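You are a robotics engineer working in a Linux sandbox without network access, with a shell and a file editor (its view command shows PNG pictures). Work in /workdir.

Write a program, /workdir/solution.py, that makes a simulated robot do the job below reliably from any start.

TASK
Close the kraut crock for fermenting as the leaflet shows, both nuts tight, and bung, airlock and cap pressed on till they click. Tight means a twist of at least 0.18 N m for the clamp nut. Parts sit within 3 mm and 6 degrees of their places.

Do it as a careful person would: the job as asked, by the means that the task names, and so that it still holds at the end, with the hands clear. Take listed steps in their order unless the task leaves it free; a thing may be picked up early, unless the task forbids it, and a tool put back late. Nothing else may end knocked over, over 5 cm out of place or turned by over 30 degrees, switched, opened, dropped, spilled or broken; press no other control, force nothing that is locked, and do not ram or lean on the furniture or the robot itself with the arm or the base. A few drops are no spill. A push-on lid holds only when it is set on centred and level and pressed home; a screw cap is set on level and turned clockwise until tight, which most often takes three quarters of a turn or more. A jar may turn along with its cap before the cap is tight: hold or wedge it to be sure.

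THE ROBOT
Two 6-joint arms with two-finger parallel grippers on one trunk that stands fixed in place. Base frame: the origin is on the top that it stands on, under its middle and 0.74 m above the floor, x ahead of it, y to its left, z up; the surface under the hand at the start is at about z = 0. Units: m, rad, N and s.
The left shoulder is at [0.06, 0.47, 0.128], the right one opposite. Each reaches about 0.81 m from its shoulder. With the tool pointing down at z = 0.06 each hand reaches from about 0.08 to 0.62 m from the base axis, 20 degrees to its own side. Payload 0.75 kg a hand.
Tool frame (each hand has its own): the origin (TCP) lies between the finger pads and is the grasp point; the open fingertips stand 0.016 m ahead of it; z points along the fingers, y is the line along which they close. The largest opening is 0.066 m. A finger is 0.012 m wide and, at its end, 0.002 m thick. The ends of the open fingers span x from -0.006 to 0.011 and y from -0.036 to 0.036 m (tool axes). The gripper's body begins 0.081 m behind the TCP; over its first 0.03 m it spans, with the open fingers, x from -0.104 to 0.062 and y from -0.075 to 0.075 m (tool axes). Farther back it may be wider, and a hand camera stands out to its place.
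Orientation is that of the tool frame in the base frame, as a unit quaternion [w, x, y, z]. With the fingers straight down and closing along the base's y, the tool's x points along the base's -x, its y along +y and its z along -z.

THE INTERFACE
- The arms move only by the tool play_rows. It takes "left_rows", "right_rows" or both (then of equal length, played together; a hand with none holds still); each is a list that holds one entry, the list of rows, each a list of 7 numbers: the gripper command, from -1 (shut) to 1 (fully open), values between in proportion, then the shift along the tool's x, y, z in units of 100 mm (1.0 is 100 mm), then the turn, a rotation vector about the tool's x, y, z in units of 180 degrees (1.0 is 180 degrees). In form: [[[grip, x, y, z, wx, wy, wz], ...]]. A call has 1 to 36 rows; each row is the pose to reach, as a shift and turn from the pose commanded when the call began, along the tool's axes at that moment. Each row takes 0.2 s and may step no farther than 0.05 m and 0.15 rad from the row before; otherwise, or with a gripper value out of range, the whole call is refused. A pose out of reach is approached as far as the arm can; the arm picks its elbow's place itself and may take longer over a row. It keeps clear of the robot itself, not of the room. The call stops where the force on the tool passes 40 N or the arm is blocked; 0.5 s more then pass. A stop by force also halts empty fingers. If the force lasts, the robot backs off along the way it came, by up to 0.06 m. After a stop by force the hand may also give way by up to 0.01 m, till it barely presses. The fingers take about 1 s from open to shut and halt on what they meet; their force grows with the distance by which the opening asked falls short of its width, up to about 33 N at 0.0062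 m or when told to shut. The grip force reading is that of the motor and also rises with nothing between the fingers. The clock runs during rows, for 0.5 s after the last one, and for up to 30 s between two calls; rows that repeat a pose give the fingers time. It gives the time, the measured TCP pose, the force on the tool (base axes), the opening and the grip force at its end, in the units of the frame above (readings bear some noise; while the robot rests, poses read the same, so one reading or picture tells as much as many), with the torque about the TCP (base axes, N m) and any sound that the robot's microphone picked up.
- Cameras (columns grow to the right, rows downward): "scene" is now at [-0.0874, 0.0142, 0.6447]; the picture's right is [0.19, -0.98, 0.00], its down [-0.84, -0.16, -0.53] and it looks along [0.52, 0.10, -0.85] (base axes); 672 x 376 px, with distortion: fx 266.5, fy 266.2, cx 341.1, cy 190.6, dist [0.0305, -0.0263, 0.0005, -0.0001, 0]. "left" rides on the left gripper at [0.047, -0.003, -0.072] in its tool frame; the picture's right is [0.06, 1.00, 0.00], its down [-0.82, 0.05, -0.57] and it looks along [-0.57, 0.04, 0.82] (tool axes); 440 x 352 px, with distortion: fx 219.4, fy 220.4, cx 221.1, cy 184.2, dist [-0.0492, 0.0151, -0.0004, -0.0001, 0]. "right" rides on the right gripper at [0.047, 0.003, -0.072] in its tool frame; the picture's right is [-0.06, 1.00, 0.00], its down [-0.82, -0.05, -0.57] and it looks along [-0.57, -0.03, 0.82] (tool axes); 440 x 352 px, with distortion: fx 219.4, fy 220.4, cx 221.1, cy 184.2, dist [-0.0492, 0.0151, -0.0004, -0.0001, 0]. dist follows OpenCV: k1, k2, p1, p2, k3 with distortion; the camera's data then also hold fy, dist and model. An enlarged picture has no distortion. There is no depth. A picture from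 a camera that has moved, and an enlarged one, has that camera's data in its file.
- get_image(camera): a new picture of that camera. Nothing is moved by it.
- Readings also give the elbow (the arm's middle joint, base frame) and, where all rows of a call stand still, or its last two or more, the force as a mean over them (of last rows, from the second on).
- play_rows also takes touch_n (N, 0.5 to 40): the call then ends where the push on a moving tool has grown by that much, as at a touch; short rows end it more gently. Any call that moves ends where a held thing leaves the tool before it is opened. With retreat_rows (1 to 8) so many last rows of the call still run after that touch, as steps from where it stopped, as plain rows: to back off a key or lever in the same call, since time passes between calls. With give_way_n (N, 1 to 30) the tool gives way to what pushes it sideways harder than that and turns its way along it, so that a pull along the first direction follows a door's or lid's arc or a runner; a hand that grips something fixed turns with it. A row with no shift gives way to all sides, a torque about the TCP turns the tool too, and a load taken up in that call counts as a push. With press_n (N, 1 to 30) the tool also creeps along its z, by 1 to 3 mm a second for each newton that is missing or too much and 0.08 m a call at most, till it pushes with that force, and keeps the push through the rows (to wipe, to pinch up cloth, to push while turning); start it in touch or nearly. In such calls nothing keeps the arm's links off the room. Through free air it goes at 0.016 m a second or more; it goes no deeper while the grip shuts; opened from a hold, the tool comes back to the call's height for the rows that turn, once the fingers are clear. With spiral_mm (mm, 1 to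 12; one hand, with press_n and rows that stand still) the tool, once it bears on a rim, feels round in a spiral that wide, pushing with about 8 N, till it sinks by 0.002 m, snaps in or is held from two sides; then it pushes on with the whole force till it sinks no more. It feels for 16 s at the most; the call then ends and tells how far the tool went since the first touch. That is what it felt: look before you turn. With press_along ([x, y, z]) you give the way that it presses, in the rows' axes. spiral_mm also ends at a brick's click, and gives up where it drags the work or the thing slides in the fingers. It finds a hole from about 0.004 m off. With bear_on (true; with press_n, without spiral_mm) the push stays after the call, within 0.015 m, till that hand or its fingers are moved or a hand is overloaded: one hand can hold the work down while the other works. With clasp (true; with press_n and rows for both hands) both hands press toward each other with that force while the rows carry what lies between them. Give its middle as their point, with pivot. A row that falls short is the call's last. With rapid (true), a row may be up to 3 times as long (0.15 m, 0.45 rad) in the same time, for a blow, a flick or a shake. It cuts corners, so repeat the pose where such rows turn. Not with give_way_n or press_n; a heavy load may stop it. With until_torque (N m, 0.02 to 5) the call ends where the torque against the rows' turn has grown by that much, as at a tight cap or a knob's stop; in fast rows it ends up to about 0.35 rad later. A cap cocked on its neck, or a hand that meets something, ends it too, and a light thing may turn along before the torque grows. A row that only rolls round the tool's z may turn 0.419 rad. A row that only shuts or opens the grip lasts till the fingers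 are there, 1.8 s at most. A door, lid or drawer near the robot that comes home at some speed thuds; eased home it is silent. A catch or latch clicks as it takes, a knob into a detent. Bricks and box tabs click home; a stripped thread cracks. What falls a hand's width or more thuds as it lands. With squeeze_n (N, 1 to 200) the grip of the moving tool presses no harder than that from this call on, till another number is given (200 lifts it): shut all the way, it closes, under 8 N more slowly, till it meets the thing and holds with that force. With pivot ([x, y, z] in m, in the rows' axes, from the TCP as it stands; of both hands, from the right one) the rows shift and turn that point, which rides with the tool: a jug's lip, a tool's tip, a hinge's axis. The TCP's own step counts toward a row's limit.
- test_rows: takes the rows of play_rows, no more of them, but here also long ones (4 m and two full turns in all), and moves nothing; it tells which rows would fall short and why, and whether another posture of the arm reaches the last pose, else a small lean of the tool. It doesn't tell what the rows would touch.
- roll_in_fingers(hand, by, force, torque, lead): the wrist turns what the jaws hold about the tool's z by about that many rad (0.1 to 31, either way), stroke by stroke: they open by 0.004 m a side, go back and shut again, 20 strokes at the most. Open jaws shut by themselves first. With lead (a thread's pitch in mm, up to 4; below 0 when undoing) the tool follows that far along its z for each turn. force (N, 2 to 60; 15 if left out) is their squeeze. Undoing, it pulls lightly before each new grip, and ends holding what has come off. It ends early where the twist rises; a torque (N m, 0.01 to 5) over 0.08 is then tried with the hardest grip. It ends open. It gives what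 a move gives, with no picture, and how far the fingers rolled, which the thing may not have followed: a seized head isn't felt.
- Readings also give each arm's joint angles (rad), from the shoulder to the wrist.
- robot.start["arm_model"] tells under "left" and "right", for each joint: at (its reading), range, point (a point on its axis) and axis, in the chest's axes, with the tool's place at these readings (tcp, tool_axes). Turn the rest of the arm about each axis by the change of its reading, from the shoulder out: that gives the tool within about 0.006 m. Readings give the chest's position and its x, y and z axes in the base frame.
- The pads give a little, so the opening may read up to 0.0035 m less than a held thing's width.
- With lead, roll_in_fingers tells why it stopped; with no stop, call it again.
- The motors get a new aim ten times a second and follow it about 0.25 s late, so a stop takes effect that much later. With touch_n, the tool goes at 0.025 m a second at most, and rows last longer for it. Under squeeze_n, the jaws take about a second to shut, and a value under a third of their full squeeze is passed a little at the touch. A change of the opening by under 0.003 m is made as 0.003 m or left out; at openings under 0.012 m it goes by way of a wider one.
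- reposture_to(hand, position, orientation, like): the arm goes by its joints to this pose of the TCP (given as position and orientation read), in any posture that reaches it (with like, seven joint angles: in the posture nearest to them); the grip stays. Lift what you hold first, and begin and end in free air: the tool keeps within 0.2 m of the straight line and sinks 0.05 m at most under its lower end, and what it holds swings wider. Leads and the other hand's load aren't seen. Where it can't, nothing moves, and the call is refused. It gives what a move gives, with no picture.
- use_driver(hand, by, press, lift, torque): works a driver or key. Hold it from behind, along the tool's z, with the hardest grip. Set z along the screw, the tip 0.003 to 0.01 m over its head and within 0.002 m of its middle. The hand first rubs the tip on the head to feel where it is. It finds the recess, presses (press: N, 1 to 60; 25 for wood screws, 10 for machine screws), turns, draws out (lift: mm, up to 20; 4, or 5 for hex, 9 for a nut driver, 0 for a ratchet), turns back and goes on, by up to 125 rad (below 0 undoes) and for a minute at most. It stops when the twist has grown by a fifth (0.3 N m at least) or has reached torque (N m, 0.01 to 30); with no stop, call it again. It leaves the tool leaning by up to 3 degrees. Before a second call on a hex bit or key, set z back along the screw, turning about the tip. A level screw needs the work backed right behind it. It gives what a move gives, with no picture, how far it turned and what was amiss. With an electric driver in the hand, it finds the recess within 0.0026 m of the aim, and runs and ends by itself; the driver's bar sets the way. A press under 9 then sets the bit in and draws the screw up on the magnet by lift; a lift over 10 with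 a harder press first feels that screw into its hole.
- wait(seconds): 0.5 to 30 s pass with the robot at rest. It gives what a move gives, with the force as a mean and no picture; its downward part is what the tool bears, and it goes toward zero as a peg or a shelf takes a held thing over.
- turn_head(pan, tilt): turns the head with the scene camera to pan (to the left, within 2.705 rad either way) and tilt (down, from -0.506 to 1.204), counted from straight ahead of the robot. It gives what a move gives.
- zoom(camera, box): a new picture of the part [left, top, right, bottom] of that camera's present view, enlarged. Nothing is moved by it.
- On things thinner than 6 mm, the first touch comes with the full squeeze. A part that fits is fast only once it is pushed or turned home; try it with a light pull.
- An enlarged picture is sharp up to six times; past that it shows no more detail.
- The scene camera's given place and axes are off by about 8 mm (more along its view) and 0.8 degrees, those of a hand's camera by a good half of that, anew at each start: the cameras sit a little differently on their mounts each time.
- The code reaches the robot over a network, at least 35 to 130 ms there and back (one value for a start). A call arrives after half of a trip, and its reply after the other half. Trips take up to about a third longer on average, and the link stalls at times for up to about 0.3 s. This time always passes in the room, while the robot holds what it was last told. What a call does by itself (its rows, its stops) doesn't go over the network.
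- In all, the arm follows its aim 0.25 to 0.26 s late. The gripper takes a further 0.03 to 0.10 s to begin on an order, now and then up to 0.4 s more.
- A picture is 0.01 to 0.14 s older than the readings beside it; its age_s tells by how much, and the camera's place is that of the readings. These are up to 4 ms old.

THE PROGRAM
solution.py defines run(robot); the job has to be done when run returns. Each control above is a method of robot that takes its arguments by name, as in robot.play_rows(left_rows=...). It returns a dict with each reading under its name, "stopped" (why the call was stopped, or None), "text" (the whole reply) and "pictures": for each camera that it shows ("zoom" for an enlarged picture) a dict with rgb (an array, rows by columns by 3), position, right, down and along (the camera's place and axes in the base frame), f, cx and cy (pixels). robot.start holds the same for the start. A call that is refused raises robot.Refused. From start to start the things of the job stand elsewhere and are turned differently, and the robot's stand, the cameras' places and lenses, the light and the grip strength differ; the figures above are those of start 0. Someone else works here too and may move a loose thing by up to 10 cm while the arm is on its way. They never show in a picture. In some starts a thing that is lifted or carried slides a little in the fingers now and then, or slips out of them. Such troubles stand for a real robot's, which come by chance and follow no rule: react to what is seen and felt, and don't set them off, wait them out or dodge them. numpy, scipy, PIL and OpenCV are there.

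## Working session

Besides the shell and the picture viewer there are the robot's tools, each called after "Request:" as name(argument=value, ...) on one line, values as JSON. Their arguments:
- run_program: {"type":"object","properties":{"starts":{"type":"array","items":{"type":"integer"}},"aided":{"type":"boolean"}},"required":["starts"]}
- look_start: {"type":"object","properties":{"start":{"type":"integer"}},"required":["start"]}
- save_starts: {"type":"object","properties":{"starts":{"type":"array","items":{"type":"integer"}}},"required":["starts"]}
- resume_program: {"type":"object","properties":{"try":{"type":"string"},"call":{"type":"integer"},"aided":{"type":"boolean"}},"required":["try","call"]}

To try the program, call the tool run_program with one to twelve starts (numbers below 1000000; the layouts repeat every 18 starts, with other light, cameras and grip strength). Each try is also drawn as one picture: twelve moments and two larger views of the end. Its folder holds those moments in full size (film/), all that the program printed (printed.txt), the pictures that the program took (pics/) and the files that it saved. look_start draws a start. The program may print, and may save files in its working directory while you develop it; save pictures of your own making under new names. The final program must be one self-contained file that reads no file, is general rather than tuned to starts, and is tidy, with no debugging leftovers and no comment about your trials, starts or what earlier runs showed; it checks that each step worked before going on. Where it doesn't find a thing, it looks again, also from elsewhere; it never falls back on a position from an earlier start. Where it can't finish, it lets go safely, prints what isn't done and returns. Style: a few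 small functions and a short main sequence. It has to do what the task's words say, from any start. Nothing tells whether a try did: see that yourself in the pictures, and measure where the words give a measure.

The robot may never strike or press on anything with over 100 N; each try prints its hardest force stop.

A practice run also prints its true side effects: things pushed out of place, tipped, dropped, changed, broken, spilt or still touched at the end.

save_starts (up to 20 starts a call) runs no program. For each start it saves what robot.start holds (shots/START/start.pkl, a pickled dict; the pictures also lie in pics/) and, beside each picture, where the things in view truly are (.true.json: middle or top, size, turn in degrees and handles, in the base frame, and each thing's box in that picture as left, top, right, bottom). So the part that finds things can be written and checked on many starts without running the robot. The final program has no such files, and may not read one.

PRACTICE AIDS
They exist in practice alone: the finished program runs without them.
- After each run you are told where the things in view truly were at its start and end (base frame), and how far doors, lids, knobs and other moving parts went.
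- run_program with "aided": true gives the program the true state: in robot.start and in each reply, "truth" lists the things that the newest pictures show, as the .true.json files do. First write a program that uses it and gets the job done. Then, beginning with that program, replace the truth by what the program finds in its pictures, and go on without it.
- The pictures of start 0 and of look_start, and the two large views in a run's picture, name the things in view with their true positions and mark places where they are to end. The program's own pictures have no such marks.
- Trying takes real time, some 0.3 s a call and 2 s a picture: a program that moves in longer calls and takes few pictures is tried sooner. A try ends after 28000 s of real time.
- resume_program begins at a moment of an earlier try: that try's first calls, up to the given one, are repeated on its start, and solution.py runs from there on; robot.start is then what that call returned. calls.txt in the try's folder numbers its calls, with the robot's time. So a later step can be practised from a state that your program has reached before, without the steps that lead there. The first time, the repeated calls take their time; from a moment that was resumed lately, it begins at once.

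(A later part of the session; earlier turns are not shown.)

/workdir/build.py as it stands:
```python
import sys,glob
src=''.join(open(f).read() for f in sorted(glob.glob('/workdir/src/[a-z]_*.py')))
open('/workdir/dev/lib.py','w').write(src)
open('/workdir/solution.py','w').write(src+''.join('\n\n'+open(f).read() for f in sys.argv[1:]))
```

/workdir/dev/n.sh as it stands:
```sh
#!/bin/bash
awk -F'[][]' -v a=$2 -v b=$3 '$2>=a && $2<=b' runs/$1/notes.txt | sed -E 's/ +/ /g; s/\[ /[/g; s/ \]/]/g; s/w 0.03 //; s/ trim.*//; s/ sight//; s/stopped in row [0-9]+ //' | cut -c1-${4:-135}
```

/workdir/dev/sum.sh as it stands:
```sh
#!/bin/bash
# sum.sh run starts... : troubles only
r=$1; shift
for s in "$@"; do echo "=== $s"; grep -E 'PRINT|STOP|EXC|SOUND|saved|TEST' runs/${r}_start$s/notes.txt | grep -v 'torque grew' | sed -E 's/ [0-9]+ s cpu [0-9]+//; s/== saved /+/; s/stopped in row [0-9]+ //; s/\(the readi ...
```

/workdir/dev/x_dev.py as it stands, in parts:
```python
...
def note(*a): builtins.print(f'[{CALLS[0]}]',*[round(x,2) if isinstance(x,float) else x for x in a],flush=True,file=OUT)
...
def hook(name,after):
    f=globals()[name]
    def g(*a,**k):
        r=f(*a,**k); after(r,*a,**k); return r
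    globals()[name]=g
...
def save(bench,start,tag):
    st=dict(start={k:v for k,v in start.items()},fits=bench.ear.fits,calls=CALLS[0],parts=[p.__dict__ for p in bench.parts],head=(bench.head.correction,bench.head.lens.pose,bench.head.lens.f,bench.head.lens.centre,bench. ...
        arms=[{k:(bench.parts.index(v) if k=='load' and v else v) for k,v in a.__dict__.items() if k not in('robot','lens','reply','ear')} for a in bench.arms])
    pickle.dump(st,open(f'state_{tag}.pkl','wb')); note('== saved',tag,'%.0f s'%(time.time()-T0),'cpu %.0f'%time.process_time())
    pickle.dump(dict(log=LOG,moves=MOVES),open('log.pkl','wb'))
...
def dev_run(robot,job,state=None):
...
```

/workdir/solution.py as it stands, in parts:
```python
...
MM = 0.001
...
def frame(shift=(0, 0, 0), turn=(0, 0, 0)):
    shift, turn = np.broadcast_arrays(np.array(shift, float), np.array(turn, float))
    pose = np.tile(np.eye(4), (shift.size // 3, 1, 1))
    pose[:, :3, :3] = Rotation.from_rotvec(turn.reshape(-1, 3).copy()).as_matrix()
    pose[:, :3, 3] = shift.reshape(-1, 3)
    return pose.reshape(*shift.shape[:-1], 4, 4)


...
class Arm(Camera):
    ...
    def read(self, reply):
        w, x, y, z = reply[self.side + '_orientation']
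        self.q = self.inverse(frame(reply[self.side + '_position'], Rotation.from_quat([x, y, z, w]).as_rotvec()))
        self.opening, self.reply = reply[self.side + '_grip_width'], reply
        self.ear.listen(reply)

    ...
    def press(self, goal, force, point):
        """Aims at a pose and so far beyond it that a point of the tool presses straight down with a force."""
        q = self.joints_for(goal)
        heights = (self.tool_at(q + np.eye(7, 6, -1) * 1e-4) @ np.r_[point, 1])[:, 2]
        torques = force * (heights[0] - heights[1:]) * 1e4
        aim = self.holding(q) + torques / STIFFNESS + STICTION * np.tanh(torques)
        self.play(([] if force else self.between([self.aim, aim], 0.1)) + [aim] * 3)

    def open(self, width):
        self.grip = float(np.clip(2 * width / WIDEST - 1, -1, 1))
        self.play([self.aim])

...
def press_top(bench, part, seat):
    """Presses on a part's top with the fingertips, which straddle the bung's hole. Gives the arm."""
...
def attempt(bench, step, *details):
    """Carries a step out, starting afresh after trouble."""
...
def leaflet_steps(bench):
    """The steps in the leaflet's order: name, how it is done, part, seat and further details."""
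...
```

```bash
cd /workdir && cat > dev/x_pop2.py <<'EOF'
TAGS='grid stone1 stone2 chk1 chk2 seal lid start1 run2 run1 tight1 tight2 again1 bung cup bell again2 cap'.split()
hook('press_cup',lambda r,bench,*a:note('XP press_cup ->',bench.ear.fits))
hook('press_top',lambda r,bench,*a:note('XP press_top ->',bench.ear.fits))
def pry(bench,part,seat):
    global press_home
    keep=press_home
    def ph(arm,goal,point,fits):
        n=bench.ear.fits; d=np.array([np.cos(CALLS[0]),np.sin(CALLS[0]),0])
        arm.press(goal,0,point); arm.press(goal,8,point)
        for s in (2,4,6,8):
            arm.press(frame(d*s*MM)@goal,8,point)
            if bench.ear.fits<n: break
        note('XP pry',s,'fits',bench.ear.fits)
    press_home=ph
    try: arm=press_top(bench,part,seat)
    finally: press_home=keep
def job(bench,save):
    for tag,step in zip(TAGS,leaflet_steps(bench)):
        attempt(bench,fit_part,*step[1:]); save(tag)
    for _ in range(3):
        with contextlib.suppress(Trouble): pry(bench,*step[2:4])
        attempt(bench,fit_part,*step[1:]); save('x')
    attempt(bench,clear_hands)
def run(robot): dev_run(robot,job)
EOF
python3 build.py dev/x_dev.py dev/x_pop2.py && python3 -m pyflakes solution.py 2>/dev/null | head; python3 -c "import ast;ast.parse(open('solution.py').read())"
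```

```text
(no output)
```

Request:
run_program(starts=[156,157,158,159,160,161,162,163,164,165,166,167])

```text
start 156: the program ran to its end; ended at 785 s after 534 calls; force stops 0; side effects: none; picture: runs/046_start156/film.png
truly, at the start (base frame, m): kraut crock middle [0.412, 0.138, 0.075], turned -11.0 degrees; pressing grid middle [0.083, 0.199, 0.019], turned -97.0 degrees; weight stone middle [0.49, 0.441, 0.016], turned 92.0 degrees; weight stone middle [0.347, 0.294, 0.016], turned -26.0 degrees; rubber seal middle [0.283, 0.512, 0.004], turned -49.0 degrees; crock lid middle [0.449, -0.096, 0.013], turned -85.0 degrees; airlock bell middle [0.213, 0.045, 0.015], turned -145.0 degrees; clamp nut middle [0.113, 0.055, 0.008], turned -85.0 degrees; clamp nut middle [0.229, 0.325, 0.008], turned 134.0 degrees; rubber bung middle [0.223, -0.246, 0.012], turned -101.0 degrees; airlock cup middle [0.228, -0.146, 0.017], turned 107.0 degrees; dust cap middle [0.331, -0.198, 0.006], turned 116.0 degrees; airlock holder middle [0.285, -0.02, 0.012], turned -90.0 degrees; kraut crock leaflet middle [0.663, 0.152, 0.133], turned -97.0 degrees
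truly, at the end (base frame, m): kraut crock middle [0.412, 0.138, 0.075], turned -11.0 degrees; weight stone middle [0.407, 0.108, 0.094], turned 169.0 degrees; weight stone middle [0.415, 0.167, 0.094], turned -8.0 degrees; rubber seal middle [0.412, 0.138, 0.119], turned -107.0 degrees; crock lid middle [0.409, 0.137, 0.148], turned -12.0 degrees; airlock bell middle [0.213, 0.045, 0.015], turned -145.0 degrees; clamp nut middle [0.113, 0.055, 0.008], turned -85.0 degrees; clamp nut middle [0.229, 0.325, 0.008], turned 134.0 degrees; rubber bung middle [0.223, -0.246, 0.012], turned -101.0 degrees; airlock cup middle [0.228, -0.146, 0.017], turned 107.0 degrees; dust cap middle [0.331, -0.198, 0.006], turned 116.0 degrees
EXC Trouble('too many tries')

start 157: the program ran to its end; ended at 4269 s after 2899 calls; force stops 1, the hardest at 40 N; side effects: none; picture: runs/046_start157/film.png
truly, at the start (base frame, m): kraut crock middle [0.398, 0.043, 0.075], turned -90.0 degrees; pressing grid middle [0.193, 0.149, 0.019], turned -138.0 degrees; weight stone middle [0.484, 0.233, 0.016], turned 121.0 degrees; weight stone middle [0.456, 0.367, 0.016], turned 156.0 degrees; rubber seal middle [0.268, 0.396, 0.004], turned -8.0 degrees; crock lid middle [0.446, -0.178, 0.013], turned 86.0 degrees; airlock bell middle [0.29, -0.281, 0.015], turned 18.0 degrees; clamp nut middle [0.095, -0.01, 0.008], turned -75.0 degrees; rubber bung middle [0.54, 0.059, 0.012], turned 168.0 degrees; airlock cup middle [0.153, -0.155, 0.017], turned 8.0 degrees; dust cap middle [0.208, -0.325, 0.006], turned 140.0 degrees; airlock holder middle [0.285, -0.12, 0.012], turned -90.0 degrees
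truly, at the end (base frame, m): kraut crock middle [0.402, 0.049, 0.075], turned -105.0 degrees; pressing grid middle [0.403, 0.048, 0.094], turned -123.0 degrees; weight stone middle [0.374, 0.058, 0.094], turned 72.0 degrees; weight stone middle [0.431, 0.041, 0.094], turned -107.0 degrees; rubber seal middle [0.403, 0.049, 0.119], turned -138.0 degrees; crock lid middle [0.402, 0.049, 0.136], turned -106.0 degrees; airlock bell middle [0.29, -0.281, 0.015], turned 18.0 degrees; clamp nut middle [0.382, -0.028, 0.142], turned -82.0 degrees; clamp nut middle [0.423, 0.127, 0.142], turned -91.0 degrees; rubber bung middle [0.581, 0.049, 0.013], turned 56.0 degrees; airlock cup middle [0.153, -0.155, 0.017], turned 8.0 degrees; dust cap middle [0.208, -0.325, 0.006], turned 140.0 degrees; airlock holder middle [0.285, -0.12, 0.012], turned -90.0 degrees
EXC Trouble('too many tries')

start 158: the program ran to its end; ended at 3776 s after 2048 calls; force stops 1, the hardest at 43 N; side effects: none; picture: runs/046_start158/film.png
truly, at the start (base frame, m): kraut crock middle [0.37, -0.04, 0.075], turned 20.0 degrees; pressing grid middle [0.092, 0.17, 0.019], turned -104.0 degrees; weight stone middle [0.289, 0.126, 0.016], turned -59.0 degrees; weight stone middle [0.432, 0.128, 0.016], turned -97.0 degrees; rubber seal middle [0.228, 0.386, 0.004], turned 71.0 degrees; crock lid middle [0.343, -0.31, 0.013], turned -108.0 degrees; airlock bell middle [-0.003, -0.298, 0.015], turned -44.0 degrees; clamp nut middle [0.202, 0.051, 0.008], turned -102.0 degrees; clamp nut middle [0.026, -0.248, 0.008], turned -35.0 degrees; rubber bung middle [0.16, -0.005, 0.012], turned 58.0 degrees; airlock cup middle [0.106, -0.19, 0.017], turned 179.0 degrees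; dust cap middle [0.112, -0.325, 0.006], turned 119.0 degrees; airlock holder middle [0.185, -0.17, 0.012], turned -90.0 degrees; kraut crock leaflet middle [0.597, -0.018, 0.133], turned -90.0 degrees
truly, at the end (base frame, m): kraut crock middle [0.371, -0.05, 0.075], turned 2.0 degrees; weight stone middle [0.372, -0.08, 0.094], turned -178.0 degrees; weight stone middle [0.371, -0.02, 0.094], turned 3.0 degrees; rubber seal middle [0.371, -0.051, 0.119], turned -89.0 degrees; crock lid middle [0.372, -0.05, 0.136], turned -178.0 degrees; clamp nut middle [0.291, -0.053, 0.142], turned -177.0 degrees; clamp nut middle [0.451, -0.048, 0.142], turned 52.0 degrees; rubber bung middle [0.372, -0.05, 0.148], turned -41.0 degrees; airlock cup middle [0.372, -0.05, 0.173], turned 83.0 degrees; dust cap middle [0.372, -0.05, 0.2], turned -31.0 degrees; airlock holder middle [0.185, -0.17, 0.012], turned -90.0 degrees

start 159: the program ran to its end; ended at 2943 s after 1605 calls; force stops 0; side effects: none; picture: runs/046_start159/film.png
truly, at the start (base frame, m): kraut crock middle [0.381, -0.014, 0.075], turned -97.0 degrees; pressing grid middle [0.136, 0.048, 0.019], turned 15.0 degrees; weight stone middle [0.353, 0.156, 0.016], turned 83.0 degrees; weight stone middle [0.504, 0.159, 0.016], turned 49.0 degrees; rubber seal middle [0.424, 0.361, 0.004], turned -63.0 degrees; crock lid middle [0.482, -0.233, 0.013], turned 89.0 degrees; airlock bell middle [0.097, -0.239, 0.015], turned 100.0 degrees; clamp nut middle [0.257, -0.105, 0.008], turned -55.0 degrees; clamp nut middle [0.11, -0.291, 0.008], turned 43.0 degrees; rubber bung middle [0.242, -0.012, 0.012], turned 0.0 degrees; airlock cup middle [0.422, -0.432, 0.017], turned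 -150.0 degrees; dust cap middle [0.263, -0.346, 0.006], turned -122.0 degrees; airlock holder middle [0.285, -0.22, 0.012], turned -90.0 degrees; kraut crock leaflet middle [0.701, -0.04, 0.133], turned -90.0 degrees
truly, at the end (base frame, m): kraut crock middle [0.383, -0.014, 0.075], turned -95.0 degrees; weight stone middle [0.413, -0.015, 0.094], turned -96.0 degrees; weight stone middle [0.355, -0.011, 0.094], turned 85.0 degrees; rubber seal middle [0.383, -0.013, 0.119], turned -38.0 degrees; crock lid middle [0.383, -0.013, 0.136], turned -95.0 degrees; airlock bell middle [0.384, -0.012, 0.183], turned 78.0 degrees; clamp nut middle [0.39, 0.066, 0.142], turned -163.0 degrees; clamp nut middle [0.376, -0.094, 0.142], turned -27.0 degrees; rubber bung middle [0.383, -0.013, 0.148], turned 35.0 degrees; airlock cup middle [0.383, -0.013, 0.173], turned 80.0 degrees; dust cap middle [0.383, -0.013, 0.2], turned -88.0 degrees; airlock holder middle [0.285, -0.22, 0.012], turned -90.0 degrees

start 160: the program ran to its end; ended at 3036 s after 1766 calls; force stops 0; side effects: none; picture: runs/046_start160/film.png
truly, at the start (base frame, m): kraut crock middle [0.379, -0.094, 0.075], turned -97.0 degrees; pressing grid middle [0.02, 0.155, 0.019], turned 22.0 degrees; weight stone middle [0.297, 0.088, 0.016], turned 149.0 degrees; weight stone middle [0.403, 0.272, 0.016], turned 161.0 degrees; rubber seal middle [0.207, 0.346, 0.004], turned 128.0 degrees; crock lid middle [0.308, -0.35, 0.013], turned -84.0 degrees; airlock bell middle [0.027, -0.227, 0.015], turned 44.0 degrees; clamp nut middle [0.389, 0.114, 0.008], turned -89.0 degrees; clamp nut middle [0.137, -0.105, 0.008], turned 127.0 degrees; rubber bung middle [0.135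, -0.254, 0.012], turned 107.0 degrees; airlock cup middle [0.148, 0.004, 0.017], turned 100.0 degrees; dust cap middle [0.179, -0.395, 0.006], turned 153.0 degrees; airlock holder middle [0.185, -0.22, 0.012], turned -90.0 degrees; kraut crock leaflet middle [0.59, -0.023, 0.133], turned -91.0 degrees
truly, at the end (base frame, m): kraut crock middle [0.373, -0.093, 0.075], turned -95.0 degrees; weight stone middle [0.403, -0.095, 0.094], turned -95.0 degrees; weight stone middle [0.344, -0.091, 0.094], turned 85.0 degrees; rubber seal middle [0.374, -0.093, 0.119], turned -131.0 degrees; crock lid middle [0.373, -0.093, 0.136], turned 85.0 degrees; airlock bell middle [0.375, -0.092, 0.183], turned -38.0 degrees; clamp nut middle [0.38, -0.014, 0.142], turned -148.0 degrees; clamp nut middle [0.366, -0.173, 0.142], turned 118.0 degrees; rubber bung middle [0.373, -0.093, 0.149], turned -157.0 degrees; airlock cup middle [0.373, -0.093, 0.173], turned 79.0 degrees; dust cap middle [0.179, -0.395, 0.006], turned 153.0 degrees; airlock holder middle [0.185, -0.22, 0.012], turned -90.0 degrees
EXC Trouble('too many tries')

start 161: the program ran to its end; ended at 2376 s after 1342 calls; force stops 0; side effects: none; picture: runs/046_start161/film.png
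truly, at the start (base frame, m): kraut crock middle [0.316, 0.018, 0.075], turned -88.0 degrees; pressing grid middle [0.16, 0.068, 0.019], turned 104.0 degrees; weight stone middle [0.163, 0.331, 0.016], turned 140.0 degrees; weight stone middle [0.469, 0.154, 0.016], turned 51.0 degrees; rubber seal middle [0.441, 0.334, 0.004], turned -132.0 degrees; crock lid middle [0.412, -0.282, 0.013], turned 169.0 degrees; airlock bell middle [0.489, -0.041, 0.015], turned 92.0 degrees; clamp nut middle [0.158, -0.109, 0.008], turned 108.0 degrees; clamp nut middle [0.25, -0.273, 0.008], turned 26.0 degrees; rubber bung middle [0.375, -0.135, 0.012], turned 33.0 degrees; airlock cup middle [0.139, -0.367, 0.017], turned 3.0 degrees; dust cap middle [0.403, -0.428, 0.006], turned -130.0 degrees; kraut crock leaflet middle [0.639, -0.043, 0.133], turned -90.0 degrees; airlock holder middle [0.235, -0.17, 0.012], turned -90.0 degrees
truly, at the end (base frame, m): kraut crock middle [0.319, 0.018, 0.075], turned -87.0 degrees; weight stone middle [0.289, 0.015, 0.094], turned 93.0 degrees; rubber seal middle [0.319, 0.017, 0.119], turned -163.0 degrees; crock lid middle [0.32, 0.019, 0.136], turned -87.0 degrees; airlock bell middle [0.489, -0.041, 0.015], turned 92.0 degrees; clamp nut middle [0.323, -0.062, 0.142], turned 18.0 degrees; clamp nut middle [0.314, 0.097, 0.142], turned 42.0 degrees; rubber bung middle [0.32, 0.019, 0.149], turned 62.0 degrees; airlock cup middle [0.139, -0.367, 0.017], turned 3.0 degrees; dust cap middle [0.403, -0.428, 0.006], turned -130.0 degrees; airlock holder middle [0.235, -0.17, 0.012], turned -90.0 degrees
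EXC Trouble('too many tries')

start 162: the program ran to its end; ended at 2678 s after 1510 calls; force stops 0; side effects: none; picture: runs/046_start162/film.png
truly, at the start (base frame, m): kraut crock middle [0.299, 0.114, 0.075], turned -105.0 degrees; pressing grid middle [0.235, 0.333, 0.019], turned 171.0 degrees; weight stone middle [0.457, 0.386, 0.016], turned -103.0 degrees; weight stone middle [0.472, 0.165, 0.016], turned 37.0 degrees; rubber seal middle [0.405, 0.564, 0.004], turned 166.0 degrees; crock lid middle [0.376, -0.151, 0.013], turned -91.0 degrees; airlock bell middle [0.497, 0.054, 0.015], turned -60.0 degrees; clamp nut middle [0.069, 0.177, 0.008], turned -13.0 degrees; clamp nut middle [0.422, 0.051, 0.008], turned 4.0 degrees; rubber bung middle [0.267, -0.229, 0.012], turned -174.0 degrees; airlock cup middle [0.155, 0.061, 0.017], turned -36.0 degrees; dust cap middle [0.149, -0.288, 0.006], turned -39.0 degrees; airlock holder middle [0.235, -0.07, 0.012], turned -90.0 degrees; kraut crock leaflet middle [0.644, 0.1, 0.133], turned -90.0 degrees
truly, at the end (base frame, m): kraut crock middle [0.296, 0.113, 0.075], turned -110.0 degrees; pressing grid middle [0.297, 0.112, 0.094], turned 151.0 degrees; weight stone middle [0.269, 0.122, 0.094], turned 70.0 degrees; weight stone middle [0.325, 0.101, 0.094], turned -110.0 degrees; rubber seal middle [0.297, 0.112, 0.119], turned 83.0 degrees; crock lid middle [0.296, 0.112, 0.136], turned -110.0 degrees; clamp nut middle [0.324, 0.188, 0.142], turned -116.0 degrees; clamp nut middle [0.268, 0.038, 0.142], turned -117.0 degrees; rubber bung middle [0.296, 0.112, 0.15], turned 58.0 degrees; airlock cup middle [0.296, 0.112, 0.174], turned -120.0 degrees; dust cap middle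 [0.296, 0.112, 0.201], turned 130.0 degrees

start 163: the program ran to its end; ended at 3523 s after 1955 calls; force stops 0; side effects: none; picture: runs/046_start163/film.png
truly, at the start (base frame, m): kraut crock middle [0.461, 0.095, 0.075], turned 88.0 degrees; pressing grid middle [0.232, 0.26, 0.019], turned 97.0 degrees; weight stone middle [0.35, 0.167, 0.016], turned -88.0 degrees; weight stone middle [0.422, 0.331, 0.016], turned 18.0 degrees; rubber seal middle [0.333, 0.573, 0.004], turned -20.0 degrees; crock lid middle [0.472, -0.156, 0.013], turned 90.0 degrees; airlock bell middle [0.345, -0.22, 0.015], turned -108.0 degrees; clamp nut middle [0.568, 0.203, 0.008], turned -91.0 degrees; clamp nut middle [0.153, 0.05, 0.008], turned 45.0 degrees; rubber bung middle [0.245, 0.108, 0.012], turned 124.0 degrees; airlock cup middle [0.308, -0.149, 0.017], turned 40.0 degrees; dust cap middle [0.187, -0.159, 0.006], turned 2.0 degrees; airlock holder middle [0.285, -0.02, 0.012], turned -90.0 degrees; kraut crock leaflet middle [0.699, 0.153, 0.133], turned -91.0 degrees
truly, at the end (base frame, m): kraut crock middle [0.457, 0.095, 0.075], turned 84.0 degrees; weight stone middle [0.428, 0.098, 0.094], turned 84.0 degrees; weight stone middle [0.487, 0.091, 0.094], turned -96.0 degrees; rubber seal middle [0.458, 0.095, 0.119], turned 30.0 degrees; crock lid middle [0.458, 0.094, 0.136], turned 84.0 degrees; airlock bell middle [0.459, 0.094, 0.183], turned 7.0 degrees; clamp nut middle [0.449, 0.015, 0.142], turned 141.0 degrees; clamp nut middle [0.466, 0.174, 0.142], turned 30.0 degrees; rubber bung middle [0.458, 0.094, 0.148], turned 108.0 degrees; airlock cup middle [0.458, 0.094, 0.173], turned 79.0 degrees; dust cap middle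 [0.458, 0.094, 0.2], turned 97.0 degrees

start 164: the program ran to its end; ended at 3622 s after 2054 calls; force stops 1, the hardest at 43 N; side effects: none; picture: runs/046_start164/film.png
truly, at the start (base frame, m): kraut crock middle [0.365, 0.05, 0.075], turned -90.0 degrees; pressing grid middle [0.107, 0.156, 0.019], turned 27.0 degrees; weight stone middle [0.409, 0.253, 0.016], turned -79.0 degrees; weight stone middle [0.306, 0.223, 0.016], turned -101.0 degrees; rubber seal middle [0.479, 0.481, 0.004], turned 24.0 degrees; crock lid middle [0.466, -0.273, 0.013], turned -108.0 degrees; airlock bell middle [0.188, -0.074, 0.015], turned 55.0 degrees; clamp nut middle [0.554, 0.221, 0.008], turned -30.0 degrees; clamp nut middle [0.476, 0.164, 0.008], turned 98.0 degrees; rubber bung middle [0.33, -0.249, 0.012], turned 12.0 degrees; airlock cup middle [0.527, -0.106, 0.017], turned 140.0 degrees; dust cap middle [0.282, -0.421, 0.006], turned 138.0 degrees; airlock holder middle [0.285, -0.12, 0.012], turned -90.0 degrees; kraut crock leaflet middle [0.694, 0.05, 0.133], turned -90.0 degrees
truly, at the end (base frame, m): kraut crock middle [0.364, 0.048, 0.075], turned -92.0 degrees; weight stone middle [0.336, 0.048, 0.094], turned 88.0 degrees; weight stone middle [0.393, 0.048, 0.094], turned -89.0 degrees; rubber seal middle [0.363, 0.048, 0.119], turned 7.0 degrees; crock lid middle [0.364, 0.047, 0.136], turned 88.0 degrees; airlock bell middle [0.365, 0.046, 0.183], turned 113.0 degrees; clamp nut middle [0.367, 0.128, 0.142], turned 38.0 degrees; clamp nut middle [0.361, -0.032, 0.142], turned -116.0 degrees; rubber bung middle [0.364, 0.047, 0.149], turned -151.0 degrees; airlock cup middle [0.364, 0.047, 0.173], turned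 138.0 degrees; dust cap middle [0.364, 0.047, 0.2], turned 129.0 degrees; airlock holder middle [0.285, -0.12, 0.012], turned -90.0 degrees

start 165: the program ran to its end; ended at 3629 s after 2040 calls; force stops 1, the hardest at 40 N; side effects: none; picture: runs/046_start165/film.png
truly, at the start (base frame, m): kraut crock middle [0.403, 0.069, 0.075], turned -97.0 degrees; pressing grid middle [0.195, 0.205, 0.019], turned 172.0 degrees; weight stone middle [0.527, 0.113, 0.016], turned 83.0 degrees; weight stone middle [0.228, 0.357, 0.016], turned 69.0 degrees; rubber seal middle [0.476, 0.409, 0.004], turned -87.0 degrees; crock lid middle [0.434, -0.217, 0.013], turned 85.0 degrees; airlock bell middle [0.154, -0.252, 0.015], turned -23.0 degrees; clamp nut middle [0.088, -0.082, 0.008], turned -64.0 degrees; clamp nut middle [0.244, -0.011, 0.008], turned -121.0 degrees; rubber bung middle [0.248, -0.343, 0.012], turned 110.0 degrees; airlock cup middle [0.157, -0.074, 0.017], turned -136.0 degrees; dust cap middle [0.249, -0.227, 0.006], turned -59.0 degrees; airlock holder middle [0.285, -0.12, 0.012], turned -90.0 degrees; kraut crock leaflet middle [0.681, 0.006, 0.133], turned -92.0 degrees
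truly, at the end (base frame, m): kraut crock middle [0.404, 0.067, 0.075], turned -100.0 degrees; pressing grid middle [0.404, 0.067, 0.094], turned 162.0 degrees; weight stone middle [0.434, 0.062, 0.094], turned -100.0 degrees; weight stone middle [0.374, 0.072, 0.094], turned 80.0 degrees; rubber seal middle [0.405, 0.067, 0.119], turned 2.0 degrees; crock lid middle [0.405, 0.067, 0.136], turned 80.0 degrees; airlock bell middle [0.405, 0.068, 0.183], turned 8.0 degrees; clamp nut middle [0.39, -0.012, 0.142], turned 156.0 degrees; clamp nut middle [0.417, 0.146, 0.142], turned -143.0 degrees; rubber bung middle [0.405, 0.067, 0.149], turned 95.0 degrees; airlock cup middle [0.405, 0.067, 0.173], turned 65.0 degrees; dust cap middle [0.405, 0.067, 0.2], turned 14.0 degrees; airlock holder middle [0.285, -0.12, 0.012], turned -90.0 degrees

start 166: the program ran to its end; ended at 3419 s after 1944 calls; force stops 2, the hardest at 40 N; side effects: none; picture: runs/046_start166/film.png
truly, at the start (base frame, m): kraut crock middle [0.329, 0.05, 0.075], turned 158.0 degrees; pressing grid middle [0.234, 0.246, 0.019], turned 35.0 degrees; weight stone middle [0.454, 0.256, 0.016], turned 120.0 degrees; weight stone middle [0.502, 0.06, 0.016], turned -87.0 degrees; rubber seal middle [0.273, 0.46, 0.004], turned 23.0 degrees; crock lid middle [0.431, -0.269, 0.013], turned -85.0 degrees; airlock bell middle [0.505, -0.039, 0.015], turned -140.0 degrees; clamp nut middle [0.126, -0.105, 0.008], turned -167.0 degrees; clamp nut middle [0.139, -0.169, 0.008], turned -48.0 degrees; rubber bung middle [0.403, -0.085, 0.012], turned -113.0 degrees; airlock cup middle [0.23, -0.425, 0.017], turned 87.0 degrees; dust cap middle [0.198, -0.296, 0.006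], turned -91.0 degrees; airlock holder middle [0.235, -0.17, 0.012], turned -90.0 degrees; kraut crock leaflet middle [0.644, 0.0, 0.133], turned -90.0 degrees
truly, at the end (base frame, m): kraut crock middle [0.333, 0.054, 0.075], turned 156.0 degrees; pressing grid middle [0.333, 0.053, 0.094], turned 22.0 degrees; weight stone middle [0.321, 0.026, 0.094], turned 156.0 degrees; weight stone middle [0.345, 0.081, 0.094], turned -25.0 degrees; rubber seal middle [0.333, 0.053, 0.119], turned -40.0 degrees; crock lid middle [0.333, 0.053, 0.136], turned -24.0 degrees; airlock bell middle [0.335, 0.052, 0.183], turned -27.0 degrees; clamp nut middle [0.405, 0.021, 0.142], turned 126.0 degrees; clamp nut middle [0.26, 0.087, 0.142], turned -122.0 degrees; rubber bung middle [0.333, 0.053, 0.149], turned 42.0 degrees; airlock cup middle [0.333, 0.053, 0.173], turned -73.0 degrees; dust cap middle [0.333, 0.053, 0.2], turned -76.0 degrees; airlock holder middle [0.235, -0.17, 0.012], turned -90.0 degrees

start 167: the program ran to its end; ended at 4422 s after 2393 calls; force stops 3, the hardest at 41 N; side effects: none; picture: runs/046_start167/film.png
truly, at the start (base frame, m): kraut crock middle [0.448, -0.029, 0.075], turned -152.0 degrees; pressing grid middle [0.196, 0.306, 0.019], turned -97.0 degrees; weight stone middle [0.247, 0.157, 0.016], turned 174.0 degrees; weight stone middle [0.511, 0.144, 0.016], turned -24.0 degrees; rubber seal middle [0.509, 0.304, 0.004], turned -89.0 degrees; crock lid middle [0.463, -0.34, 0.013], turned 81.0 degrees; airlock bell middle [0.23, -0.459, 0.015], turned -45.0 degrees; clamp nut middle [0.288, -0.129, 0.008], turned 90.0 degrees; clamp nut middle [0.274, -0.049, 0.008], turned -69.0 degrees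; rubber bung middle [0.208, -0.235, 0.012], turned -151.0 degrees; airlock cup middle [0.363, -0.183, 0.017], turned 113.0 degrees; dust cap middle [0.142, -0.296, 0.006], turned 150.0 degrees; airlock holder middle [0.285, -0.22, 0.012], turned -90.0 degrees; kraut crock leaflet middle [0.691, -0.022, 0.133], turned -87.0 degrees
truly, at the end (base frame, m): kraut crock middle [0.465, -0.007, 0.075], turned -144.0 degrees; pressing grid middle [0.466, -0.006, 0.094], turned -141.0 degrees; weight stone middle [0.482, -0.03, 0.094], turned -143.0 degrees; weight stone middle [0.447, 0.017, 0.094], turned 37.0 degrees; rubber seal middle [0.465, -0.007, 0.119], turned -91.0 degrees; crock lid middle [0.465, -0.006, 0.136], turned -144.0 degrees; airlock bell middle [0.468, -0.005, 0.183], turned 102.0 degrees; clamp nut middle [0.53, 0.04, 0.142], turned 80.0 degrees; clamp nut middle [0.4, -0.053, 0.142], turned -107.0 degrees; rubber bung middle [0.465, -0.006, 0.149], turned 87.0 degrees; airlock cup middle [0.465, -0.006, 0.173], turned -112.0 degrees; dust cap middle [0.465, -0.006, 0.2], turned 29.0 degrees; airlock holder middle [0.285, -0.22, 0.012], turned -90.0 degrees
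```

```bash
cd /workdir && dev/sum.sh 046 156 157 158 159 160 161 162 163 164 165 166 167 | cut -c1-2200
```

```text
=== 156
[71] +ready [144] +grid [219] +stone1 [279] +stone2 [293] +chk1 [363] +chk2 [414] +seal [497] trying again: the lid does not sit right [504] trying again: the crock is not to be seen [507] trying again: the crock is not to be seen [510] trying again: the crock is not to be seen [513] trying again: the crock is not to be seen [516] trying again: the crock is not to be seen [519] trying again: the crock is not to be seen [522] trying again: the crock is not to be seen [525] trying again: the crock is not to be seen [528] trying again: the crock is not to be seen [531] trying again: the crock is not to be seen [534] trying again: the crock is not to be seen [534] EXC (Trouble('too many tries'), ['attempt']) [534] +exc 
=== 157
[75] +ready [131] +grid [193] trying again: the stone does not sit right [240] trying again: the crock is not where it was [314] +stone1 [379] +stone2 [394] +chk1 [409] +chk2 [429] STOP (left hand): the held thing left the tool [430] trying again: the arm was held up: (left hand): the held thing left the tool; the command [453] trying again: missed the seal [475] STOP (left hand): the force on the tool passed its limit at 40 N  [476] trying again: the arm was held up: (left hand): the force on the tool passed its limit at [498] trying again: missed the seal [564] +seal [650] +lid [823] STOP (left hand): the held thing left the tool [824] trying again: the arm was held up: (left hand): the held thing left the tool; the command [861] trying again: missed the nut [889] +start1 [908] trying again: missed the bung [927] trying again: the bung is not where it was [1287] +run2 [1344] STOP (left hand): the held thing left the tool [1345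] trying again: the arm was held up: (left hand): the held thing left the tool; the comman [1363] +run1 [1470] +tight1 [1632] +tight2 [1683] +again1 [1702] trying again: no way to grip the bung where it seems to be [1810] trying again: no way to grip the bung where it seems to be [1920] trying again: no way to grip the bung where it seems to be [2030] trying again: the bung is not to be found [2139] trying again: no way to grip the bung where it seems to be [2248] trying again: no way to grip the bung where it seems to be [2356] trying again: no way to grip the bung where it seems to be [2464] trying again: no way to grip the bung where it seems to be [2573] trying again: the bung is not to be found [2682] trying again: no way to grip the bung where it seems to be [2790] trying again: no way to grip the bung where it seems to be [2899] trying again: no way to grip the bung where it seems to be [2899] EXC (Trouble('too many tries'), ['attempt']) [2899] +exc 
=== 158
[71] +ready [125] +grid [217] +stone1 [316] +stone2 [331] +chk1 [347] +chk2 [408] +seal [460] +lid [822] +start1 [996] +run2 [1064] +run1 [1263] +tight1 [1425] +tight2 [1617] +again1 [1681] snap [1681] STOP (right hand): the force on the tool passed its limit at 43 N  [1687] +bung [1761] snap [1767] +cup [1785] trying again: the arm was held up: it fell short [1803] trying again: the arm was held up: it fell short [1822] trying again: the arm was held up: it fell short [1875] +bell [1883] +again2 [1900] trying again: the arm was held up: it fell short [1965] snap [1970] +cap [1987] pop [1988] snap [1997] +x [2009] pop [2010] snap [2023] +x [2048] +x 
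=== 159
[71] +ready [123] +grid [178] +stone1 [273] trying again: the stone does not sit right [289] +stone2 [305] +chk1 [321] +chk2 [375] +seal [395] STOP (right hand): the held thing left the tool [396] trying again: the arm was held up: (right hand): the held thing left the tool; the comman [446] +lid [698] +start1 [866] +run2 [912] +run1 [1055] +tight1 [1208] +tight2 [1260] +again1 [1318] snap [1323] +bung [1402] snap [1408] +cup [1455] +bell [1463] +again2 [1521] snap [1526] +cap [1541] pop [1542] snap [1551] +x [1576] +x [1605] +x 
=== 160
[71] +ready [155] +grid [240] trying again: the stone does not sit right [256] +stone1 [347] +stone2 [362] +chk1 [376] +chk2 [456] +seal [503] +lid [862] +start1 [1025] +run2 [1082] +run1 [1238] +tight1 [1390] +tight2 [1454] +again1 [1513] snap [1518] +bung [1562] snap [1568] +cup [1614] +bell [1622] +again2 [1629] TEST right hand would fall short: row 13, 14 (row 13: the arm would meet the robot's bod [1630] TEST right hand would fall short: row 16 (row 16: the arm would meet the robot's body; s [1631] TEST right hand would fall short: row 17 (row 17: the arm would meet the robot's body; s [1632] TEST right hand would fall short: row 17 (row 17: the arm would meet the robot's body; s [1633] TEST right hand would fall short: row 18 (row 18: the arm would meet the robot's body; s [1634] TEST right hand would fall short: row 18 (row 18: the arm would meet the robot's body; s [1634] trying again: no clear way for the arm [1641] TEST right hand would fall short: row 13, 14 (row 13: the arm would meet the robot's bod [1642] TEST right hand would fall short: row 16 (row 16: the arm would meet the robot's body; s [1643] TEST right hand would fall short: row 17 (row 17: the arm would meet the robot's body; s [1644] TEST right hand would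 fall short: row 17 (row 17: the arm would meet the robot's body; s [1645] TEST right hand would fall short: row 18 (row 18: the arm would meet the robot's body; s [1646] TEST right hand would fall short: row 18 (row 18: the arm would meet the robot's body; s [1646] trying again: no clear way for the arm [1653] TEST right hand would fall short: row 13, 14 (row 13: the arm would meet the robot's bod [1654] TEST right hand would fall short: row 16 (row 16: the arm would meet the robot's body; s [1655] TEST right hand would fall short: row 17 (row 17: the arm would meet the robot's body; s [1656] TEST right hand would fall short: row 17 (row 17: the arm would meet the robot's body; s [1657] TEST right hand would fall short: row 18 (row 18: the arm would meet the robot's body; s [1658] TEST right hand would fall short: row 18 (row 18: the arm would meet the robot's body; s [1658] trying again: no clear way for the arm [1665] TEST right hand w
=== 161
[71] +ready [134] +grid [193] +stone1 [251] +stone2 [266] +chk1 [281] +chk2 [331] +seal [381] +lid [569] +start1 [742] +run2 [773] +run1 [927] +tight1 [1081] +tight2 [1128] +again1 [1189] snap [1194] +bung [1205] TEST right hand would fall short: row 27 (row 27: the arm would meet the robot's body; s [1206] TEST right hand would fall short: row 24, 25 (row 24: the arm would meet the robot's bod [1207] TEST right hand would fall short: row 28 (row 28: the arm would meet the robot's body; s [1208] TEST right hand would fall short: row 28 (row 28: the arm would meet the robot's body; s [1209] TEST right hand would fall short: row 29 (row 29: the arm would meet the robot's body; s [1210] TEST right hand would fall short: row 29 (row 29: the arm would meet the robot's body; s [1210] trying again: no clear way for the arm [1217] TEST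 right hand would fall short: row 27 (row 27: the arm would meet the robot's body; s [1218] TEST right hand would fall short: row 24, 25 (row 24: the arm would meet the robot's bod [1219] TEST right hand would fall short: row 28 (row 28: the arm would meet the robot's body; s [1220] TEST right hand would fall short: row 28 (row 28: the arm would meet the robot's body; s [1221] TEST right hand would fall short: row 29 (row 29: the arm would meet the robot's body; s [1222] TEST right hand would fall short: row 29 (row 29: the arm would meet the robot's body; s [1222] trying again: no clear way for the arm [1229] TEST right hand would fall short: row 27 (row 27: the arm would meet the robot's body; s [1230] TEST right hand would fall short: row 24, 25 (row 24: the arm would meet the robot's bod [1231] TEST right hand would fall short: row 28 (row 28: the arm would meet the robot's body; s [1232] TEST right hand would fall short: row 28 (row 28: the arm would meet the robot's body; s [1233] TEST right hand would fall short: row 29 (row 29: the arm would meet the robot's body; s [1234] TEST right hand would fall short: row 29 (row 29: the arm would meet the robot's body; s [1234] trying again: no clear way for the arm [1241] TEST right hand would fall short: row 27 (row 27: the arm would meet the robot's body; s [1242] TEST right hand would fal
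=== 162
[71] +ready [118] +grid [176] +stone1 [192] trying again: the stone is not where it was [253] +stone2 [268] +chk1 [282] +chk2 [327] +seal [405] +lid [567] +start1 [730] +run2 [764] +run1 [917] +tight1 [1067] +tight2 [1117] +again1 [1208] snap [1213] +bung [1285] snap [1291] +cup [1334] +bell [1342] +again2 [1427] snap [1432] +cap [1457] +x [1483] +x [1510] +x 
=== 163
[78] +ready [131] +grid [221] +stone1 [282] +stone2 [296] +chk1 [310] +chk2 [334] STOP (left hand): the held thing left the tool [335] trying again: the arm was held up: (left hand): the held thing left the tool; the command [395] +seal [481] +lid [639] +start1 [1078] +run2 [1111] +run1 [1256] +tight1 [1483] +tight2 [1533] +again1 [1591] snap [1596] +bung [1682] snap [1688] +cup [1767] +bell [1775] +again2 [1868] snap [1873] +cap [1886] pop [1887] snap [1900] +x [1927] +x [1955] +x 
=== 164
[75] +ready [123] +grid [184] trying again: the stone does not sit right [200] +stone1 [261] +stone2 [325] +chk1 [340] +chk2 [356] trying again: the seal is not where it was [422] +seal [504] +lid [663] +start1 [1009] +run2 [1038] +run1 [1176] +tight1 [1244] trying again: missed the nut [1345] +tight2 [1396] +again1 [1492] snap [1497] +bung [1549] STOP (right hand): the held thing left the tool [1550] trying again: the arm was held up: (right hand): the held thing left the tool; the comma [1615] trying again: the cup has shifted too far in the fingers [1623] trying again: the arm was held up: it fell short [1707] trying again: the cup has shifted too far in the fingers [1773] snap [1779] +cup [1823] +bell [1831] +again2 [1916] snap [1921] +cap [1932] pop [1934] snap [1943] +x [1970] +x [1985] pop [2017] STOP (left hand): the force on the tool passed its limit at 43 N  [2045] snap [2051] +x 
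=== 165
[87] +ready [137] +grid [198] +stone1 [249] STOP (left hand): the held thing left the tool [250] trying again: the arm was held up: (left hand): the held thing left the tool; the command [318] +stone2 [411] trying again: the stone does not sit right [465] +chk1 [480] +chk2 [497] trying again: the seal is not where it was [550] +seal [627] +lid [785] +start1 [1133] +run2 [1167] +run1 [1329] +tight1 [1500] +tight2 [1549] +again1 [1642] snap [1647] +bung [1729] snap [1735] +cup [1814] +bell [1822] +again2 [1904] snap [1909] +cap [1925] pop [1926] snap [1935] +x [1961] +x [1973] pop [2007] STOP (left hand): the force on the tool passed its limit at 40 N  [2031] snap [2037] +x 
=== 166
[71] +ready [134] +grid [189] +stone1 [210] trying again: missed the stone [226] trying again: the stone is not where it was [286] trying again: the stone does not sit right [301] +stone2 [316] +chk1 [331] +chk2 [383] +seal [468] +lid [656] +start1 [1012] +run2 [1045] +run1 [1191] +tight1 [1345] +tight2 [1397] +again1 [1491] snap [1496] +bung [1565] snap [1571] +cup [1653] +bell [1661] +again2 [1750] snap [1755] +cap [1771] pop [1772] snap [1781] +x [1795] pop [1826] STOP (left hand): the force on the tool passed its limit at 40 N  [1855] snap [1861] +x [1878] pop [1909] STOP (left hand): the force on the tool passed its limit at 40 N  [1935] snap [1941] +x 
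=== 167
[71] +ready [172] +grid [257] +stone1 [354] +stone2 [368] +chk1 [384] +chk2 [478] +seal [531] +lid [1004] +start1 [1305] +run2 [1382] +run1 [1554] +tight1 [1727] +tight2 [1847] +again1 [1907] snap [1912] +bung [1992] snap [1998] +cup [2046] +bell [2054] +again2 [2068] trying again: the arm was held up: it fell short [2130] snap, pop [2132] STOP (right hand): the force on the tool passed its limit at 40 N  [2166] snap [2172] +cap [2206] +x [2222] pop [2257] STOP (right hand): the force on the tool passed its limit at 40 N  [2289] snap [2295] +x [2313] pop [2353] STOP (right hand): the force on the tool passed its limit at 41 N  [2383] snap [2389] +x 
```

```bash
cd /workdir && dev/n.sh 046_start162 1195 1510 150 | grep -v '^\[[0-9]*\] $' | cut -c1-120; grep -c 'SOUND IN' runs/046_start*/notes.txt
```

```text
[1200] bung l 0.86 0.91 own 0.89/1.00 [-0.8 -0.6 149.8] mis [0.2 0.5 0.1]
[1204] press 0 [0.5 -0.8 4.1] Fz 7.2
[1205] press 4 [-0.5 0.2 -1.9] Fz 7.2
[1206] press 8 [-0.6 0.1 -2.1] Fz 13.3
[1207] press 12 [-0.5 0. -2.3] Fz 25.7
[1208] SOUND heard: snap
[1208] press 16 [-0.8 -0.1 -3.3] Fz 25.2
[1210] XP press_top -> 1
[1213] bung l 0.89 0.91 own 0.88/1.00 [-1. -0.4 148.7] mis [0.2 -0.7 0.1]
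[1213] == saved bung 1798 s cpu 216
[1237] picked cup right cost 8.6 lean 24 w 31.6 [-0.6 -0. -1.4 0.6 -0.2 -0.6]
[1267] picked cup right cost 5.6 lean 50 w 31.6 [-0.2 -0.7 0.7 -0.5 0.2 -0.8]
[1273] cup r 0.88 0.88 own 0.85/0.71 [-1.5 1.8 203.7] mis [2. 30.6 0.6]
[1276] cup r 0.88 0.88 own 0.83/0.72 [-0.8 -0.6 194.8] mis [0.5 21.7 0.1]
[1281] cup r 0.9 0.89 own 0.85/0.64 [-0.7 -0.4 176.9] mis [0.4 3.8 1.3]
[1282] press 0 [-0.1 0.6 1.3] Fz 5.3
[1283] press 4 [0. 0.7 1.] Fz 11.5
[1284] press 8 [0.1 0.5 0.9] Fz 20.9
[1285] SOUND heard: snap
[1285] press 12 [0.3 0.2 -0.2] Fz 28.3
[1286] press 2 [0.1 0.4 0.] Fz -0.2
[1291] cup r 0.91 0.87 own 0.89/0.71 [-1. -0.3 173.2] mis [0. 0.1 0.2]
[1291] == saved cup 1933 s cpu 247
[1312] picked bell left cost 1.3 lean 19 w 21.0 [0.3 -1. 0.7 -0.7 -0.2 0.2]
[1316] bell l 0.9 0.91 own 0.97/1.00 [-3.6 -0.7 231.9] mis [2.7 48.7 0.4]
[1319] bell l 0.9 0.9 own 0.99/1.00 [-1.8 0.1 226.1] mis [1.1 43. 0.7]
[1327] bell l 0.87 0.9 own 0.97/0.98 [-1.3 -1.6 211.3] mis [1.3 28.1 0.4]
[1334] bell l 0.84 0.88 own 1.00/1.00 [-1.9 -2. 183.3] mis [1.9 -0. 0.1]
[1334] == saved bell 2001 s cpu 260
[1342] == saved again2 2013 s cpu 263
[1361] picked cap right cost 2.3 lean 0 w 38.6 [0.1 1. -1.1 -0. 0.3 -0.1]
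[1395] picked cap left cost 1.6 lean 9 w 38.9 [1.8 2.5 4.3 0.2 -0.4 -0.1]
[1400] cap l 0.91 0.89 own 0.98/1.00 [-0.7 -0.9 222.4] mis [0.5 21.2 0.6]
[1403] cap l 0.89 0.89 own 0.98/1.00 [-1.1 0.4 216.8] mis [0.8 15.5 0.]
[1409] cap l 0.9 0.9 own 0.98/0.93 [-1.6 -1.2 201.9] mis [0.9 0.6 1.3]
[1415] cap l 0.83 0.91 own 0.98/0.95 [-1. -0.6 201.7] mis [0.5 0.5 0.6]
[1421] cap l 0.91 0.9 own 1.00/0.91 [-1.2 -0.5 201.9] mis [0.3 0.8 0.3]
[1425] press 0 [1. -1.3 0.6] Fz 7.5
[1426] press 4 [0.3 -0.6 -3.1] Fz 9.2
[1427] SOUND heard: snap
[1427] press 8 [0. -0.2 -4.] Fz 10.7
[1429] XP press_top -> 3
[1432] cap l 0.74 0.88 own 1.00/0.93 [-1.1 -0.5 200.6] mis [0.4 -0.6 0.4]
[1432] == saved cap 2140 s cpu 284
[1438] cap l 0.72 0.87 own 1.00/0.93 [-1. -0.6 200.6] mis [0.3 -0.6 0.4]
[1442] press 0 [0.7 -0.5 0.3] Fz 6.8
[1443] press 8 [-0.2 0.1 -4.1] Fz 22.5
[1444] press 8 [0.9 -1.4 -4.1] Fz 23.7
[1445] press 8 [1.7 -2.3 -3.7] Fz 24.3
[1446] press 8 [1.6 -2.5 -3.6] Fz 22.8
[1447] press 8 [1.3 -2.6 -2.9] Fz 24.8
[1447] XP pry 8 fits 3
[1449] XP press_top -> 3
[1457] == saved x 2172 s cpu 291
[1463] cap l 0.93 0.9 own 1.00/0.93 [-1. -0.3 201.9] mis [0.3 0.9 0.7]
[1468] press 0 [0.9 -0.9 -2.] Fz 6.3
[1469] press 8 [0.1 -0.6 -3.] Fz 25.0
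[1470] press 8 [2. -0.6 -3.] Fz 25.7
[1471] press 8 [2.2 -1.4 -3.4] Fz 25.7
[1472] press 8 [3.2 -1.3 -3.4] Fz 19.7
[1473] press 8 [4.8 -1.5 -3.3] Fz 24.5
[1473] XP pry 8 fits 3
[1475] XP press_top -> 3
[1483] == saved x 2207 s cpu 297
[1489] cap l 0.91 0.9 own 1.00/0.91 [-0.9 -0.3 201.9] mis [0.3 0.9 0.9]
[1495] press 0 [0.4 -1.2 -1.7] Fz 6.6
[1496] press 8 [0.1 -0.8 -2.9] Fz 21.2
[1497] press 8 [-0.3 1.1 -2.9] Fz 14.4
[1498] press 8 [-0.7 2.6 -2.9] Fz 6.3
[1499] press 8 [-0.6 3.3 -3.1] Fz 5.5
[1500] press 8 [-0.4 3.6 -3.] Fz 5.7
[1500] XP pry 8 fits 3
[1502] XP press_top -> 3
[1510] == saved x 2244 s cpu 304
runs/046_start156/notes.txt:0
runs/046_start157/notes.txt:0
runs/046_start158/notes.txt:0
runs/046_start159/notes.txt:0
runs/046_start160/notes.txt:0
runs/046_start161/notes.txt:0
runs/046_start162/notes.txt:0
runs/046_start163/notes.txt:0
runs/046_start164/notes.txt:0
runs/046_start165/notes.txt:0
runs/046_start166/notes.txt:0
runs/046_start167/notes.txt:0
```

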